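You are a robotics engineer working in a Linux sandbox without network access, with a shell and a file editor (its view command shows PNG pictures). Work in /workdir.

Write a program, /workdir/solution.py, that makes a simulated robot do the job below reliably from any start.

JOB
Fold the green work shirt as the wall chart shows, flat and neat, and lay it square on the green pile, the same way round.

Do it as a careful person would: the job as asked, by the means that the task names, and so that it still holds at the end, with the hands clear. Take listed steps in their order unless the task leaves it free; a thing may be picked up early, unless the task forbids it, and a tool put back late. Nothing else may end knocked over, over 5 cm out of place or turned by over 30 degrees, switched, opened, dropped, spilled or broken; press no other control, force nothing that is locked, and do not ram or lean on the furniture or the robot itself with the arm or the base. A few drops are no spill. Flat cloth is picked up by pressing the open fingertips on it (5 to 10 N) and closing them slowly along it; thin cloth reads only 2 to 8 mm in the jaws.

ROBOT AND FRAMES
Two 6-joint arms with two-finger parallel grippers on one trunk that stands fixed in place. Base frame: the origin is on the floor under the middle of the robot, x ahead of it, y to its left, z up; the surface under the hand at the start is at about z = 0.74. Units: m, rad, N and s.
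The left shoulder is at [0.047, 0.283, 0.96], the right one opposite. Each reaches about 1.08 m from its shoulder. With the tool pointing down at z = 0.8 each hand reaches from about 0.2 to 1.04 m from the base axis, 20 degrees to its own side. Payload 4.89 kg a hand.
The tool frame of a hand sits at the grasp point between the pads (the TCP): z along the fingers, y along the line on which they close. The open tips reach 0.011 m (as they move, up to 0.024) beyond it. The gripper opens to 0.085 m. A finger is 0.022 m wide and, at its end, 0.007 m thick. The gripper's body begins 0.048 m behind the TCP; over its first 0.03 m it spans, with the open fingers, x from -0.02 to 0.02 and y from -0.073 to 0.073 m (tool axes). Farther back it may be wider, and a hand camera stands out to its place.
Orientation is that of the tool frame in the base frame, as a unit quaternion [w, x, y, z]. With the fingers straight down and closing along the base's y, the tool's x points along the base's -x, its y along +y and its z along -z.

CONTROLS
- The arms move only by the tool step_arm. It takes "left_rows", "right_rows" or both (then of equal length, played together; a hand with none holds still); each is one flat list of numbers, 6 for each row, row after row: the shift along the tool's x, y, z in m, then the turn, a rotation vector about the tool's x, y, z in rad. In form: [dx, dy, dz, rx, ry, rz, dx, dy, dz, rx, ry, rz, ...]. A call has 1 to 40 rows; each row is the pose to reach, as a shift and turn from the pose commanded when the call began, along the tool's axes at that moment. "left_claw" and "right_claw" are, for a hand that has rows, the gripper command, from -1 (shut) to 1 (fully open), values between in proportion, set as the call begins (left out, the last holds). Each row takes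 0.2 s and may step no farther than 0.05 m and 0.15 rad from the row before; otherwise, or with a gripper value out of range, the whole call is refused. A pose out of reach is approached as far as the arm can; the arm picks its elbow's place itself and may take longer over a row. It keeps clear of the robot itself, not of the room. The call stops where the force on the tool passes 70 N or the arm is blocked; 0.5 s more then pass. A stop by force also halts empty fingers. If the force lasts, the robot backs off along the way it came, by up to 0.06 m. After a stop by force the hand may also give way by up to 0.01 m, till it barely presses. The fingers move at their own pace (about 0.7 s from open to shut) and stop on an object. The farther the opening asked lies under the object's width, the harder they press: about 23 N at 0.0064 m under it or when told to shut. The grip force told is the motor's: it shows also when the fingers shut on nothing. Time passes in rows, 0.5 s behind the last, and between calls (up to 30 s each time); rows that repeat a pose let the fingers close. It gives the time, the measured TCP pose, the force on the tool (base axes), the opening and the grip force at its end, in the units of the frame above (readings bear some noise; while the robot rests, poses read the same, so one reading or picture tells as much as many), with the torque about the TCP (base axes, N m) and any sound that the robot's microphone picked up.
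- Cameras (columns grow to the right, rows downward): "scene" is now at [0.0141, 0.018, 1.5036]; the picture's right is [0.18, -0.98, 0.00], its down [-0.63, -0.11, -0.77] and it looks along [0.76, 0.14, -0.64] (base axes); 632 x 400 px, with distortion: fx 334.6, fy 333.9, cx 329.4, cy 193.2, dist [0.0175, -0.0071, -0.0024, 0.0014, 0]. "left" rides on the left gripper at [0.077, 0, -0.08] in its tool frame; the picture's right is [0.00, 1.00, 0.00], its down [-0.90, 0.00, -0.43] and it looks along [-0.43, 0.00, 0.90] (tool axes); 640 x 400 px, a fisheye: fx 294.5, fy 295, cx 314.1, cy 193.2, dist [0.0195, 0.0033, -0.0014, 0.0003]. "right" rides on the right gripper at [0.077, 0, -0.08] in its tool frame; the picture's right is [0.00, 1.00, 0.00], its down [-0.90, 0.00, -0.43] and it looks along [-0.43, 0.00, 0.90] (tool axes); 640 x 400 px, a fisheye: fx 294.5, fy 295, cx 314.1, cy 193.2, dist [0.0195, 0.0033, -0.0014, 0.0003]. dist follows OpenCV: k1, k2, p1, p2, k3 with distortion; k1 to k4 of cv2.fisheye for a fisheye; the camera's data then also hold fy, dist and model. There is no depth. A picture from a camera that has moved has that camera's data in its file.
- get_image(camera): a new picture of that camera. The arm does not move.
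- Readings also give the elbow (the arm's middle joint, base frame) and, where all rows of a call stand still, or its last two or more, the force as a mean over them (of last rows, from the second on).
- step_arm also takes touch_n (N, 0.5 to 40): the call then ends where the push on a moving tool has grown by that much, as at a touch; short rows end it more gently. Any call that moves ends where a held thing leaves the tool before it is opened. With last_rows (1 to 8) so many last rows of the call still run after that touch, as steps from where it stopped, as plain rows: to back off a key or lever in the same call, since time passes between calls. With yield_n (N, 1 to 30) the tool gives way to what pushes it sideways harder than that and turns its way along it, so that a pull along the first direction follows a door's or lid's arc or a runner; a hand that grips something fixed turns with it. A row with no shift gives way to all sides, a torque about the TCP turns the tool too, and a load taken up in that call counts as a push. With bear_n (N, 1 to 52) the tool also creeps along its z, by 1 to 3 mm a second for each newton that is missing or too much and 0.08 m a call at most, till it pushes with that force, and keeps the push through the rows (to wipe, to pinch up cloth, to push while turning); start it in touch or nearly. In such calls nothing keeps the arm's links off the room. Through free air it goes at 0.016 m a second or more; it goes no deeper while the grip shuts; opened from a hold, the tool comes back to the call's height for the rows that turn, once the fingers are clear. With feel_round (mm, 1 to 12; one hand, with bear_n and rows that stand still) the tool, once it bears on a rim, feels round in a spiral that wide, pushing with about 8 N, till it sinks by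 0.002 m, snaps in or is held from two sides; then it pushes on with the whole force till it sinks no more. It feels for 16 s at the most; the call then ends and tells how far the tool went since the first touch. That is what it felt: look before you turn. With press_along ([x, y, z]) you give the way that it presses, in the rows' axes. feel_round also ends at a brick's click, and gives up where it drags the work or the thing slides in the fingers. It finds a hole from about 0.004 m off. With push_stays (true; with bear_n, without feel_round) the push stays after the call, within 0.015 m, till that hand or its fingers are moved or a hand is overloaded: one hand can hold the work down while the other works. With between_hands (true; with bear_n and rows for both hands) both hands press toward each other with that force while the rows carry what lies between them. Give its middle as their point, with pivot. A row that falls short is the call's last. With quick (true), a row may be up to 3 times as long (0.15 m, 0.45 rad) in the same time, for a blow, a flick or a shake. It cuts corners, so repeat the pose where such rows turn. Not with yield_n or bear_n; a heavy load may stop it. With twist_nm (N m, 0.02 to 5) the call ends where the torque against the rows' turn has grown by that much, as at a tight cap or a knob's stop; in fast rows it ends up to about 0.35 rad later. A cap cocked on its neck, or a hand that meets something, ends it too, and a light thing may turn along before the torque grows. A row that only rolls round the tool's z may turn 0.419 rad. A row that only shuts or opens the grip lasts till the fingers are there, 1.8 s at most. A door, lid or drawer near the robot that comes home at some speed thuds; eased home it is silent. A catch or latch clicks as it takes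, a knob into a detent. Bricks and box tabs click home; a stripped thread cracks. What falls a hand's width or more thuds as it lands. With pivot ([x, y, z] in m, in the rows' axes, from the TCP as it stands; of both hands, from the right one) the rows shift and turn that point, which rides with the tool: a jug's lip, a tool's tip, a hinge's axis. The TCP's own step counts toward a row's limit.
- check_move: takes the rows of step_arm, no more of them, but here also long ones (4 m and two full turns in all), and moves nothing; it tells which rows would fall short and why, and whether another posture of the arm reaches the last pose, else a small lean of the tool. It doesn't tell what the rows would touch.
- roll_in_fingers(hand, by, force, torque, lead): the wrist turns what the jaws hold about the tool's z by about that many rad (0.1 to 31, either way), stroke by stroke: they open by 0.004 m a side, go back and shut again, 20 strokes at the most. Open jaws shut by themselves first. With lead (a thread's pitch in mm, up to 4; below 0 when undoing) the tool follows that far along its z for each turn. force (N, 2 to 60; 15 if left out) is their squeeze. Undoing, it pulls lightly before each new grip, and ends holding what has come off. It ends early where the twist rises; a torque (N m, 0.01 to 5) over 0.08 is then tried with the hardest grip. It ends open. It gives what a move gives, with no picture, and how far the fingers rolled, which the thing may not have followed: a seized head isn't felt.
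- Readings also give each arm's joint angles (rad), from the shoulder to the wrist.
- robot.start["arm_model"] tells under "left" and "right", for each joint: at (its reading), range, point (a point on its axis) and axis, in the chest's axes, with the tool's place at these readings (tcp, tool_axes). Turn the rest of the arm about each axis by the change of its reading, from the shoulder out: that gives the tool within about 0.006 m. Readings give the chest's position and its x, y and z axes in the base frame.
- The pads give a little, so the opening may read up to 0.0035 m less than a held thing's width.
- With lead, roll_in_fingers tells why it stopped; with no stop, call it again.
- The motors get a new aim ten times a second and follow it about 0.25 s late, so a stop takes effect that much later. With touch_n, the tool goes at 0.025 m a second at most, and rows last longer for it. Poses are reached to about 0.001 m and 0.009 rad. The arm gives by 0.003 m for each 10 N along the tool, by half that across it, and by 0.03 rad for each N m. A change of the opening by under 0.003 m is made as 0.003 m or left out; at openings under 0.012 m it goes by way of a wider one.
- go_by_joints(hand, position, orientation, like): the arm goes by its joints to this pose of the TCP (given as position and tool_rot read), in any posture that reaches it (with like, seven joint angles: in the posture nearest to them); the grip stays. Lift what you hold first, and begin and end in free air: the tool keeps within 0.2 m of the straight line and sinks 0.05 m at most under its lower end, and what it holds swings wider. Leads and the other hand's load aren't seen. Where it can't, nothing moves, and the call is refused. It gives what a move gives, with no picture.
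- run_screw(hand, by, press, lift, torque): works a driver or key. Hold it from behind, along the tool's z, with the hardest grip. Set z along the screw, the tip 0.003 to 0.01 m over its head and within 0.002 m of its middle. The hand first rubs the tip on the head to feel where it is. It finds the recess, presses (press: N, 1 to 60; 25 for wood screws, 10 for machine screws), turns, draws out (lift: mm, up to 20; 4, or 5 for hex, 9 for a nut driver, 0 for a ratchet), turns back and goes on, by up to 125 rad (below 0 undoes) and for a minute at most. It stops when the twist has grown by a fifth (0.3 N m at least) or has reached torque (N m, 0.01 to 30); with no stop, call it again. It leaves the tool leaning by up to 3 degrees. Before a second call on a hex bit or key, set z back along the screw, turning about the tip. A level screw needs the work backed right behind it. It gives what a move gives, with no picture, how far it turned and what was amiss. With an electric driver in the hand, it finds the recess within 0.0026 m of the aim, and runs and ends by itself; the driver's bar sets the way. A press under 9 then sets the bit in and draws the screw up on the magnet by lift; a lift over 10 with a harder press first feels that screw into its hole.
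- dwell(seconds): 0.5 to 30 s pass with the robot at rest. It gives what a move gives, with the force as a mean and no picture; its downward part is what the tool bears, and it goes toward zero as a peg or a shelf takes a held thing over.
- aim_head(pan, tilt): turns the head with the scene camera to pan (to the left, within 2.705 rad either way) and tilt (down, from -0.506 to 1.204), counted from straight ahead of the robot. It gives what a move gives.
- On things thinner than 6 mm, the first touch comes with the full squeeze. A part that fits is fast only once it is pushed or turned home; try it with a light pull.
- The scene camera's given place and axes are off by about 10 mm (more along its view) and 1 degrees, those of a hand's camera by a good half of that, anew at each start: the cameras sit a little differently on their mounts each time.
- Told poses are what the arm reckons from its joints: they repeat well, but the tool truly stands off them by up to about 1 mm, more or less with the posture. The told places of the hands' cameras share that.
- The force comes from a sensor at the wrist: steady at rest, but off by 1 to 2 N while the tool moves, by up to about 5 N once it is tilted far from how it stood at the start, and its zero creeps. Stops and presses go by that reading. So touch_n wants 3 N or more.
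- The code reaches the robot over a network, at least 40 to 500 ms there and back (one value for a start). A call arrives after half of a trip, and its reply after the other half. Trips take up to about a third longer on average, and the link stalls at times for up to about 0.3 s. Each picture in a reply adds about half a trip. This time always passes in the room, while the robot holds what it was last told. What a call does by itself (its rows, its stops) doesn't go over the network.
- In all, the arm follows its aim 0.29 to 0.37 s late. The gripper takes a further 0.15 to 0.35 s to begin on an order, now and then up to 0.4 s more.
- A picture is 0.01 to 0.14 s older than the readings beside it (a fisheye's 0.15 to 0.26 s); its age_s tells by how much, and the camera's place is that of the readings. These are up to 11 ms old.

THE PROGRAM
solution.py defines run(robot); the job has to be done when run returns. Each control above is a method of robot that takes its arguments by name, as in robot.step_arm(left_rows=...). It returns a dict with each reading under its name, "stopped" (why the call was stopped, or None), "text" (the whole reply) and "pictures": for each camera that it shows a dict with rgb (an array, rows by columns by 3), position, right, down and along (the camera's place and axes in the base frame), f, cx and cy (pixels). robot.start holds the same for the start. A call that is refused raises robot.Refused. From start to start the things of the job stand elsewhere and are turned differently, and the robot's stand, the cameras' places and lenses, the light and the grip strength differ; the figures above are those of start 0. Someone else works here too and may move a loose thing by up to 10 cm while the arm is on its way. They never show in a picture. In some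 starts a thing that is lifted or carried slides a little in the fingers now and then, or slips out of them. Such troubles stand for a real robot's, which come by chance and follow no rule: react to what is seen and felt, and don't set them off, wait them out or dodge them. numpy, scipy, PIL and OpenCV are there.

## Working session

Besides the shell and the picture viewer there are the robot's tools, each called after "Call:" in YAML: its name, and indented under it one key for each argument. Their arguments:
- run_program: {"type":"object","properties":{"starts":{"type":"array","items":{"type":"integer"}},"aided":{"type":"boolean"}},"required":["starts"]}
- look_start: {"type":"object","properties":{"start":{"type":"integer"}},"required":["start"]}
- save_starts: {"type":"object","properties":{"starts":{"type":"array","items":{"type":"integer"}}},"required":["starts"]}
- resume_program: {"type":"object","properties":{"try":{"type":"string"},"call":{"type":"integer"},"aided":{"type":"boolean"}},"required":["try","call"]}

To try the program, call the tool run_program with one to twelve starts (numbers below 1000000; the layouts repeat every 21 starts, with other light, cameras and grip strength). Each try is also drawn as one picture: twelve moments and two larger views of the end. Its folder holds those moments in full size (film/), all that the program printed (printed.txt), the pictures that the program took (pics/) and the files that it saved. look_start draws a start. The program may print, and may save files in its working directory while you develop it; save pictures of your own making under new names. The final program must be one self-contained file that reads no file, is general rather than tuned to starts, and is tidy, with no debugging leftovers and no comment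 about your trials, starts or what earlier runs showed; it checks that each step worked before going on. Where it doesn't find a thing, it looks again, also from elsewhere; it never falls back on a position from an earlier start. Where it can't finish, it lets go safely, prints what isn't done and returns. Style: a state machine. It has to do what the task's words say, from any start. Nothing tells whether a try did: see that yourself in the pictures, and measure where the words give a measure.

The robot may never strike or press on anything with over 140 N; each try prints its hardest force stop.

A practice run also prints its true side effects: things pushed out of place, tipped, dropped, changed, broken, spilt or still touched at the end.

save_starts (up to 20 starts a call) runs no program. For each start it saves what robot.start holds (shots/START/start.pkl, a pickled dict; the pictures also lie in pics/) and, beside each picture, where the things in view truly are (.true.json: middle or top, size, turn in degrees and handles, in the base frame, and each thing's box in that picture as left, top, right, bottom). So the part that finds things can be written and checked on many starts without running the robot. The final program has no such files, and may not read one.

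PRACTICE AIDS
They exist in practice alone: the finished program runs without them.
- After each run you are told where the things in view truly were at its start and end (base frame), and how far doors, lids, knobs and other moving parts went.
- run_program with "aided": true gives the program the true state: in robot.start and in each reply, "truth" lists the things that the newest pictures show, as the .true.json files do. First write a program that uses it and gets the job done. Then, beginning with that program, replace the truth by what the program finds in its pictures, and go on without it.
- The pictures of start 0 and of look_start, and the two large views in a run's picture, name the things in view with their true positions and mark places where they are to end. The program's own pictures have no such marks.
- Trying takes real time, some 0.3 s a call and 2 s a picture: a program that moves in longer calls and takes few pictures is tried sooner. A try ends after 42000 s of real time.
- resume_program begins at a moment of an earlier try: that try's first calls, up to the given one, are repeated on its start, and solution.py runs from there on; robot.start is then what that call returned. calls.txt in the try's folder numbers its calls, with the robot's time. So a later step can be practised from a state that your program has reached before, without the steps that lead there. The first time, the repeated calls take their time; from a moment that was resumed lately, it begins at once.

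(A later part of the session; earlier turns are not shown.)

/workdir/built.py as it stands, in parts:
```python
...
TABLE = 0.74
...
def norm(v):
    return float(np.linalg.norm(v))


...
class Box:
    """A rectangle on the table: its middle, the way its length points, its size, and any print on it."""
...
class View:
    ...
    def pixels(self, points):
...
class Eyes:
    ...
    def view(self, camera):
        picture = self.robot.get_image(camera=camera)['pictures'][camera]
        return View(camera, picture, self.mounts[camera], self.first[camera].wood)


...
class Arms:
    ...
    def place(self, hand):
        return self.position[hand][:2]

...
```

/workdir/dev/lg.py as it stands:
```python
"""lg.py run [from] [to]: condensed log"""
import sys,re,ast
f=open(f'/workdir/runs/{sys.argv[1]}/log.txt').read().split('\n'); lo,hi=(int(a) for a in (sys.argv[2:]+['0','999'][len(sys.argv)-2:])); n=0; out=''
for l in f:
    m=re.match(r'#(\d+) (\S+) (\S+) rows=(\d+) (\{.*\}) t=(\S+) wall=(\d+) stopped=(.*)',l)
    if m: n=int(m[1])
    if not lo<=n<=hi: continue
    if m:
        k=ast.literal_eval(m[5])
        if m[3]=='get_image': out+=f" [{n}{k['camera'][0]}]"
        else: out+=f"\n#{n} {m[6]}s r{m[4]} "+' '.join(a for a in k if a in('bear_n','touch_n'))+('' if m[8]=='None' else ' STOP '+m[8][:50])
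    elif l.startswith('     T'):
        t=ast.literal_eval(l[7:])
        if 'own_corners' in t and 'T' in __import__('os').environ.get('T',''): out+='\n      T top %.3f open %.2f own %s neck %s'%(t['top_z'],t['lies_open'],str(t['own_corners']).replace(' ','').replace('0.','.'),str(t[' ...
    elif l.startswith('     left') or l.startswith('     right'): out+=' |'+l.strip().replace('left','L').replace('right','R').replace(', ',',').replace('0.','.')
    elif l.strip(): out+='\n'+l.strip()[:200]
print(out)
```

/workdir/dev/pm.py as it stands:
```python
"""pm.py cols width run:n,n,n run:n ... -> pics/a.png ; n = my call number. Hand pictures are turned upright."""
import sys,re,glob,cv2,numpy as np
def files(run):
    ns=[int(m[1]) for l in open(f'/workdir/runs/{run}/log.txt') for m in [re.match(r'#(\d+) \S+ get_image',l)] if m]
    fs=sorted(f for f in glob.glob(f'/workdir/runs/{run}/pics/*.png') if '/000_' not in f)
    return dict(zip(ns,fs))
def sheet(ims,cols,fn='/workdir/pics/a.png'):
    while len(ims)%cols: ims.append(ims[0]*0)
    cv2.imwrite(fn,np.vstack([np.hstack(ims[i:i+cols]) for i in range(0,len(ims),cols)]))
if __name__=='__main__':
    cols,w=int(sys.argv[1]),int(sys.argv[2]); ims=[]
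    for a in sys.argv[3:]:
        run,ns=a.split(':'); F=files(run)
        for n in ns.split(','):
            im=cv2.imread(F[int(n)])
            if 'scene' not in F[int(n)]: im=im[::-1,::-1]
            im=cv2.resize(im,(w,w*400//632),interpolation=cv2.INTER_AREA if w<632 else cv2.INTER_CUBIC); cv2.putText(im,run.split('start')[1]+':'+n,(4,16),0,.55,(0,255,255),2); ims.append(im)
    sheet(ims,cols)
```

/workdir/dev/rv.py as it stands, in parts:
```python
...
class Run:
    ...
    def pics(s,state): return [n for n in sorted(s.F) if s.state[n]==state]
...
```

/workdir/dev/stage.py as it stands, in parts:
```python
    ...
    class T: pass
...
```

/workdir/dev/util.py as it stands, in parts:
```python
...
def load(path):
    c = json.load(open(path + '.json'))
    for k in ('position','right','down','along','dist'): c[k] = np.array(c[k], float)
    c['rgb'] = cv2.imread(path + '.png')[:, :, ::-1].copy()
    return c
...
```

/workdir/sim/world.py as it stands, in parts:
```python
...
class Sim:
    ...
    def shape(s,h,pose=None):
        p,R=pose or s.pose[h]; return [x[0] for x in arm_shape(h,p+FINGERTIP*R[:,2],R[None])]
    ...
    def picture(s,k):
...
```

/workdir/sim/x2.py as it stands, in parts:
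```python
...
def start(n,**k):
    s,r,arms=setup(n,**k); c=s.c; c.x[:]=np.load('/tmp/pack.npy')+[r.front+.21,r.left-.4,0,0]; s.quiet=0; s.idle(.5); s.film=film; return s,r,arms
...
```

```bash
cd /workdir/dev && cat > t.py <<'EOF'
from rv import *
import pickle
st=pickle.load(open('/workdir/shots/0/start.pkl','rb'))
print(st['arm_model']['right'])
EOF
python t.py; python lg.py 007_start17 70 99; python lg.py 007_start8 72 90; cat ../runs/007_start17/calls.txt | tail -12 | cut -c1-250
```

```text
{'at': [0.19426, 0.0267, 0.0, 1.62193, 1.64829, 1.5701, 0.19391], 'range': [[-2.96706, 2.96706], [-1.65806, 1.95477], [0.0, 0.0], [0.03491, 2.86234], [-1.15192, 4.76475], [-2.96706, 2.96706], [-3.05433, 3.05433]], 'point': [[0.06, -0.42, 0.0], [0.0334, -0.2846, 0.0], [0.0334, -0.2846, 0.0], [0.0698, -0.4109, 0.4248], [0.4533, -0.3355, 0.3943], [0.4288, -0.2109, 0.3943], [0.5268, -0.1916, 0.2943]], 'axis': [[0.0, 0.0, 1.0], [-0.193, 0.9812, 0.0], [0.0, 0.0, 0.0], [-0.193, 0.9812, 0.0], [0.193, -0.9812, 0.0], [-0.9812, -0.193, 0.0004], [-0.0005, 0.0006, -1.0]], 'slides': [False, False, False, False, False, False, False], 'tcp': [0.5268, -0.1915, 0.1522], 'tool_axes': [[-1.0, -0.0003, 0.0005], [-0.0003, 1.0, 0.0006], [-0.0005, 0.0006, -1.0]]}
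 [70r]
#71 123.5s r13  |L [.4937,-.0445,1.181] F [-.2,-.3,-.7] w .0456 |R [.4856,-.4477,1.1792] F [-.4,-.2,-.2] w .0448 [72l] [73r] [74s]
#75 125.9s r6  |L [.4948,-.0222,1.0033] F [.5,-.2,-.2] w .0456 |R [.4947,-.303,1.0027] F [-.4,-.8,.5] w .0448 [76l] [77r]
UNLIKE the packet is not of the right width
pinch {'left': ([0.343, 0.012, 0.75], -0.74), 'right': ([0.657, 0.027, 0.75], -2.31)}
#78 128.6s r7  |L [.3435,.0131,.7707] F [.1,-.5,.3] w .0552 |R [.6579,.0266,.7714] F [.2,-.2,.4] w .0548
#79 129.6s r1 bear_n |L [.3435,.0128,.7685] F [.2,.0,.1] w .0552 |R [.6576,.0264,.7686] F [-.4,-.6,.3] w .0548
#80 132.0s r1 bear_n |L [.3438,.0131,.7644] F [-.1,1.6,8.3] w .004 |R [.6583,.0268,.7643] F [-.6,-.8,6.8] w .0044
#81 137.0s r21  |L [.6559,-.2911,1.1629] F [2.0,-1.1,-1.3] w .0036 |R [.7038,-.6036,1.1656] F [-.8,1.5,-.4] w .0036 [82s]
#83 140.9s r15  |L [.3168,-.3358,.8186] F [1.3,-.7,.4] w .0032 |R [.3591,-.6495,.8206] F [-.8,.5,.1] w .0036 [84s]
===== square_up 140.9 [85l] [86r]
#87 143.7s r15  STOP stopped in row 6 (left hand): the arm was blocked  |L [.3049,-.3378,.8137] F [.6,-.9,.6] w .0452 |R [.3419,-.6524,.8166] F [-1.9,-1.0,-.8] w .0444
===== take_packet 143.7
#88 145.9s r6  |L [.3163,-.3217,.9261] F [.6,-.2,.3] w .0456 |R [.3524,-.6402,.9326] F [-1.4,-.3,-1.6] w .0444
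#89 148.3s r8  |L [.495,.3579,1.1889] F [.4,-.6,-.8] w .0456
pinch {'right': ([0.514, -0.448, 0.786], 1.57)}
#90 150.5s r7  |R [.5149,-.4474,.8087] F [-.2,-.7,.6] w .0444
#91 151.5s r1 bear_n |R [.5152,-.4473,.8063] F [-.6,-.4,1.4] w .0444
#92 157.2s r1 bear_n |R [.5149,-.4476,.8066] F [-1.9,-.1,5.7] w .0052
===== take_tail 157.2
#93 160.0s r10  |L [.4953,.3587,1.1891] F [.2,-.5,-.2] w .0452
#94 163.6s r14  |R [.5296,-.1064,1.575] F [1.0,.2,1.4] w .002 [95s]
hanging 2 3757 [0.1, 0.395, 0.79]
#96 165.7s r4  |R [.3507,-.0295,1.5579] F [.7,-.1,1.0] w .002
#97 168.9s r12  |R [.7004,-.1914,1.2849] F [-.9,-.8,-.4] w .002
===== pinch_tail 168.9
#98 171.3s r8  |L [.4071,-.0432,1.1795] F [.2,.5,-.2] w .0456 [99l]
pinch {'left': ([0.442, -0.143, 0.744], -0.03)}

#72 143.7s r12  |L [.5693,-.2118,.9462] F [-.2,-.1,.1] w .0449 |R [.3802,-.2217,.9499] F [-.3,-.3,.3] w .0449
===== take_any 143.7
#73 145.2s r6  |L [.5647,-.1298,1.0057] F [.9,-1.2,.4] w .0449 |R [.3808,-.2209,.9516] F [-.4,-.2,-.1] w .0449
===== take_any 145.2
#74 147.4s r6  |L [.5515,.1067,1.1837] F [-.6,-.4,.7] w .0449 |R [.549,-.2297,1.1828] F [.4,-.2,.1] w .0449 [75l] [76r]
#77 151.4s r4  |R [.5002,-.4793,1.1833] F [-.1,.0,-.1] w .0449
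pinch {'left': ([0.357, -0.008, 0.745], -0.54)}
#78 153.8s r7  |L [.3557,-.0066,.7694] F [-.2,.0,5.8] w .0449
#79 159.8s r1 bear_n |L [.3557,-.0066,.773] F [1.1,1.4,6.3] w .0068
===== take_tail 159.8
#80 163.0s r10  |R [.4996,-.4794,1.1834] F [-.2,-.5,-.2] w .0449
#81 167.3s r15  |L [.5401,-.0131,1.5713] F [.8,-.7,-1.5] w .0048 [82s]
hanging 2 1794 [0.1, 0.245, 0.415]
#83 170.3s r6  |L [.3578,-.0991,1.2091] F [1.1,-.7,-.2] w .0044
#84 173.7s r12  |L [.696,.0734,.9084] F [.5,-1.2,.8] w .0044
===== pinch_tail 173.7
#85 177.2s r8  |R [.4078,-.0781,1.183] F [.4,.0,.3] w .0449 [86r]
pinch {'right': ([0.405, -0.121, 0.744], 0.65)}
#87 180.3s r7  |R [.4052,-.1205,.7696] F [-2.4,-.2,12.1] w .0456
#88 183.4s r1 bear_n |R [.4055,-.1203,.7737] F [-.1,1.5,7.3] w .0104
#89 188.8s r14  |R [.4977,-.4814,1.1804] F [.0,.7,.1] w .0452
#90 192.4s r13  |L [.536,-.0097,1.5763] F [.7,-.9,-1.5] w .004
96 165.7 s step_arm
97 168.9 s step_arm
98 171.3 s step_arm
99 171.4 s get_image
100 173.7 s step_arm
101 174.6 s step_arm
102 180.4 s step_arm
103 183.8 s step_arm
104 183.8 s get_image
105 189.1 s step_arm
106 192.7 s step_arm
107 192.8 s get_image
```

```bash
cd /workdir && python -c "
import cv2
im=cv2.imread('runs/007_start17/film.png'); print(im.shape); cv2.imwrite('pics/b.png',im)"; ls runs/007_start17/film
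```

```text
(1000, 1280, 3)
00_0s.png
01_20s.png
02_46s.png
03_55s.png
04_68s.png
05_79s.png
06_90s.png
07_115s.png
08_132s.png
09_150s.png
10_184s.png
11_193s.png
```

View /workdir/pics/b.png

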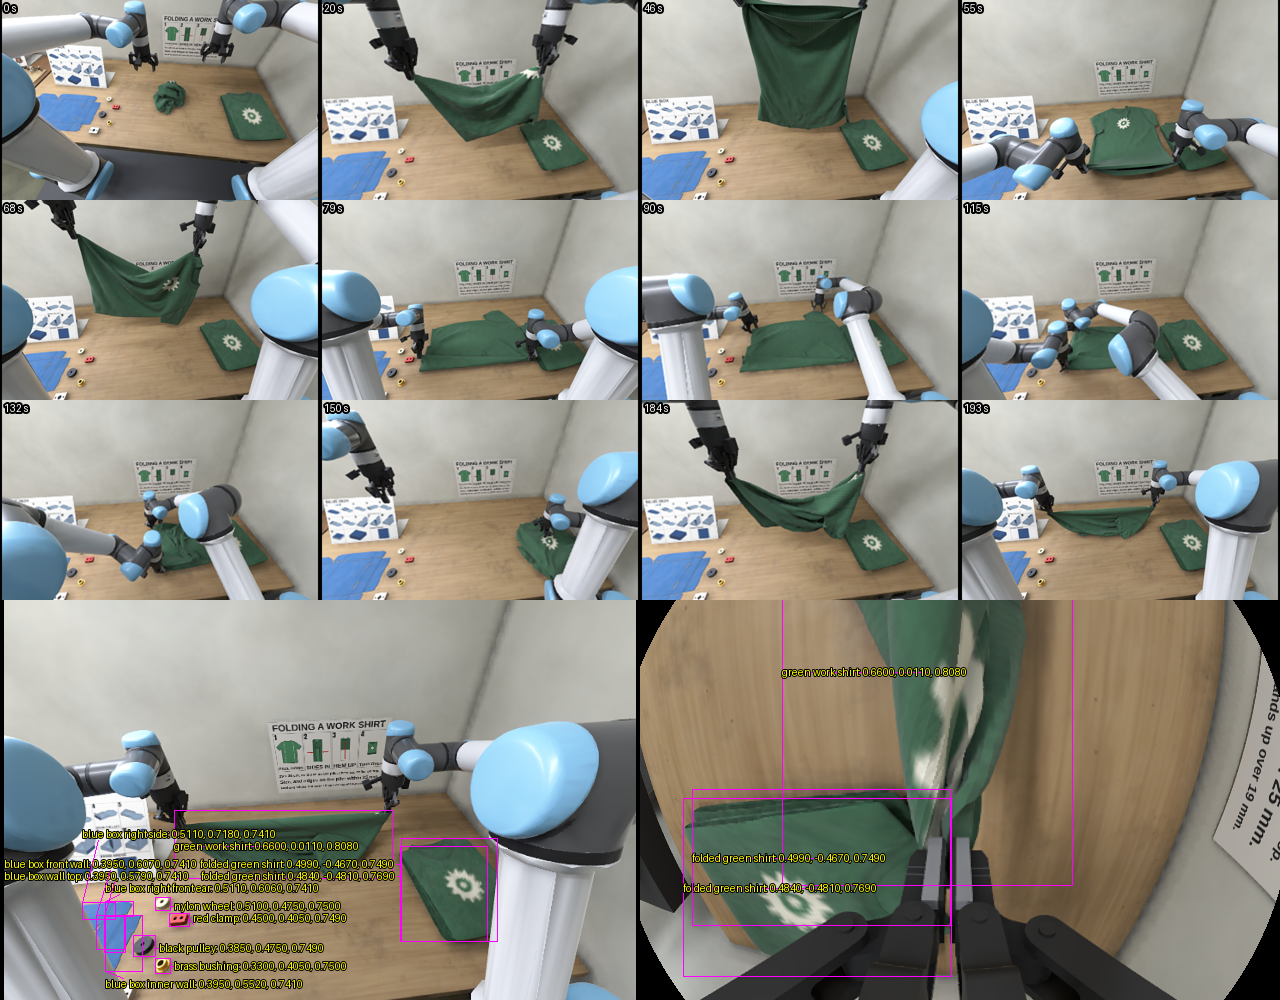

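```bash
cd /workdir/dev && cat > t.py <<'EOF'
from stage import *
ims=[]
for s in (18,4,5):
    R=Run(f'007_start{s}'); T=sorted([t for t in R.piles if 'folded' in t['name']],key=lambda t:-t['centre'][2]); t=T[0]; a=np.radians(t['yaw']+90); B=Box(t['centre'][:2],a,.372,.286)
    vs=[v for v in R.V if v.camera=='right']+[R.view(n) for n in R.pics('turn_over')[:6] if 'right' in R.F[n]]
    v=min(vs,key=lambda v:norm(v.place[:2]-B.middle)); print(s,v.place,B.middle)
    k=1500; al=(.23-np.arange(int(.46*k))/k); ac=(.19-np.arange(int(.38*k))/k)
    g=(B.middle+al[:,None,None]*B.along+ac[None,:,None]*B.across).astype('f4'); u,w=v.pixels(np.dstack([g,np.full(g.shape[:2],TABLE+.034,'f4')]))
    im=np.ascontiguousarray(np.clip(cv2.remap(v.picture['rgb'],u,w,cv2.INTER_CUBIC)*1.3,0,255).astype('u1')[...,::-1])
    cv2.rectangle(im,(int((.19-.143)*k),int((.23-.186)*k)),(int((.19+.143)*k),int((.23+.186)*k)),(0,0,255),1); cv2.circle(im,(int(.19*k),int(.23*k)),3,(0,0,255),-1)
    ims.append(im)
sheet(ims,3)
EOF
python t.py && echo ok; python - <<'EOF'
import json
d=json.load(open('/workdir/shots/18/pics/000_scene.true.json'))
for t in d['things']:
    if 'green' in t['name']: print(t)
print([k for k in d if k!='things'])
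EOF
```

```text
18 [ 0.59761924 -0.31868828  1.22608047] [ 0.599 -0.332]
4 [ 0.52731794 -0.43829365  1.25565246] [ 0.566 -0.399]
5 [ 0.47362959 -0.46866097  1.25513057] [ 0.464 -0.38 ]
ok
{'name': 'green work shirt', 'centre': [0.717, 0.029, 0.781], 'corners': [[0.587, 0.095, 0.752], [0.684, -0.08, 0.769], [0.856, 0.003, 0.742], [0.755, 0.143, 0.751]], 'top_z': 0.881, 'own_corners': [[0.591, 0.096, 0.742], [0.72, 0.047, 0.741], [0.619, -0.032, 0.743], [0.662, 0.119, 0.741]], 'lies_open': 0.13, 'neck': [0.853, -0.004, 0.749], 'box': [310, 161, 385, 228]}
{'name': 'folded green shirt', 'centre': [0.599, -0.332, 0.769], 'size': [0.286, 0.372, 0.02], 'yaw': -91.0, 'tilt': 0, 'foot_top_z': [0.76, 0.779], 'box': [419, 190, 540, 299]}
{'name': 'folded green shirt', 'centre': [0.616, -0.33, 0.749], 'size': [0.286, 0.372, 0.02], 'yaw': -93.0, 'tilt': 0, 'foot_top_z': [0.736, 0.762], 'box': [417, 195, 530, 302]}
['time_s']
```

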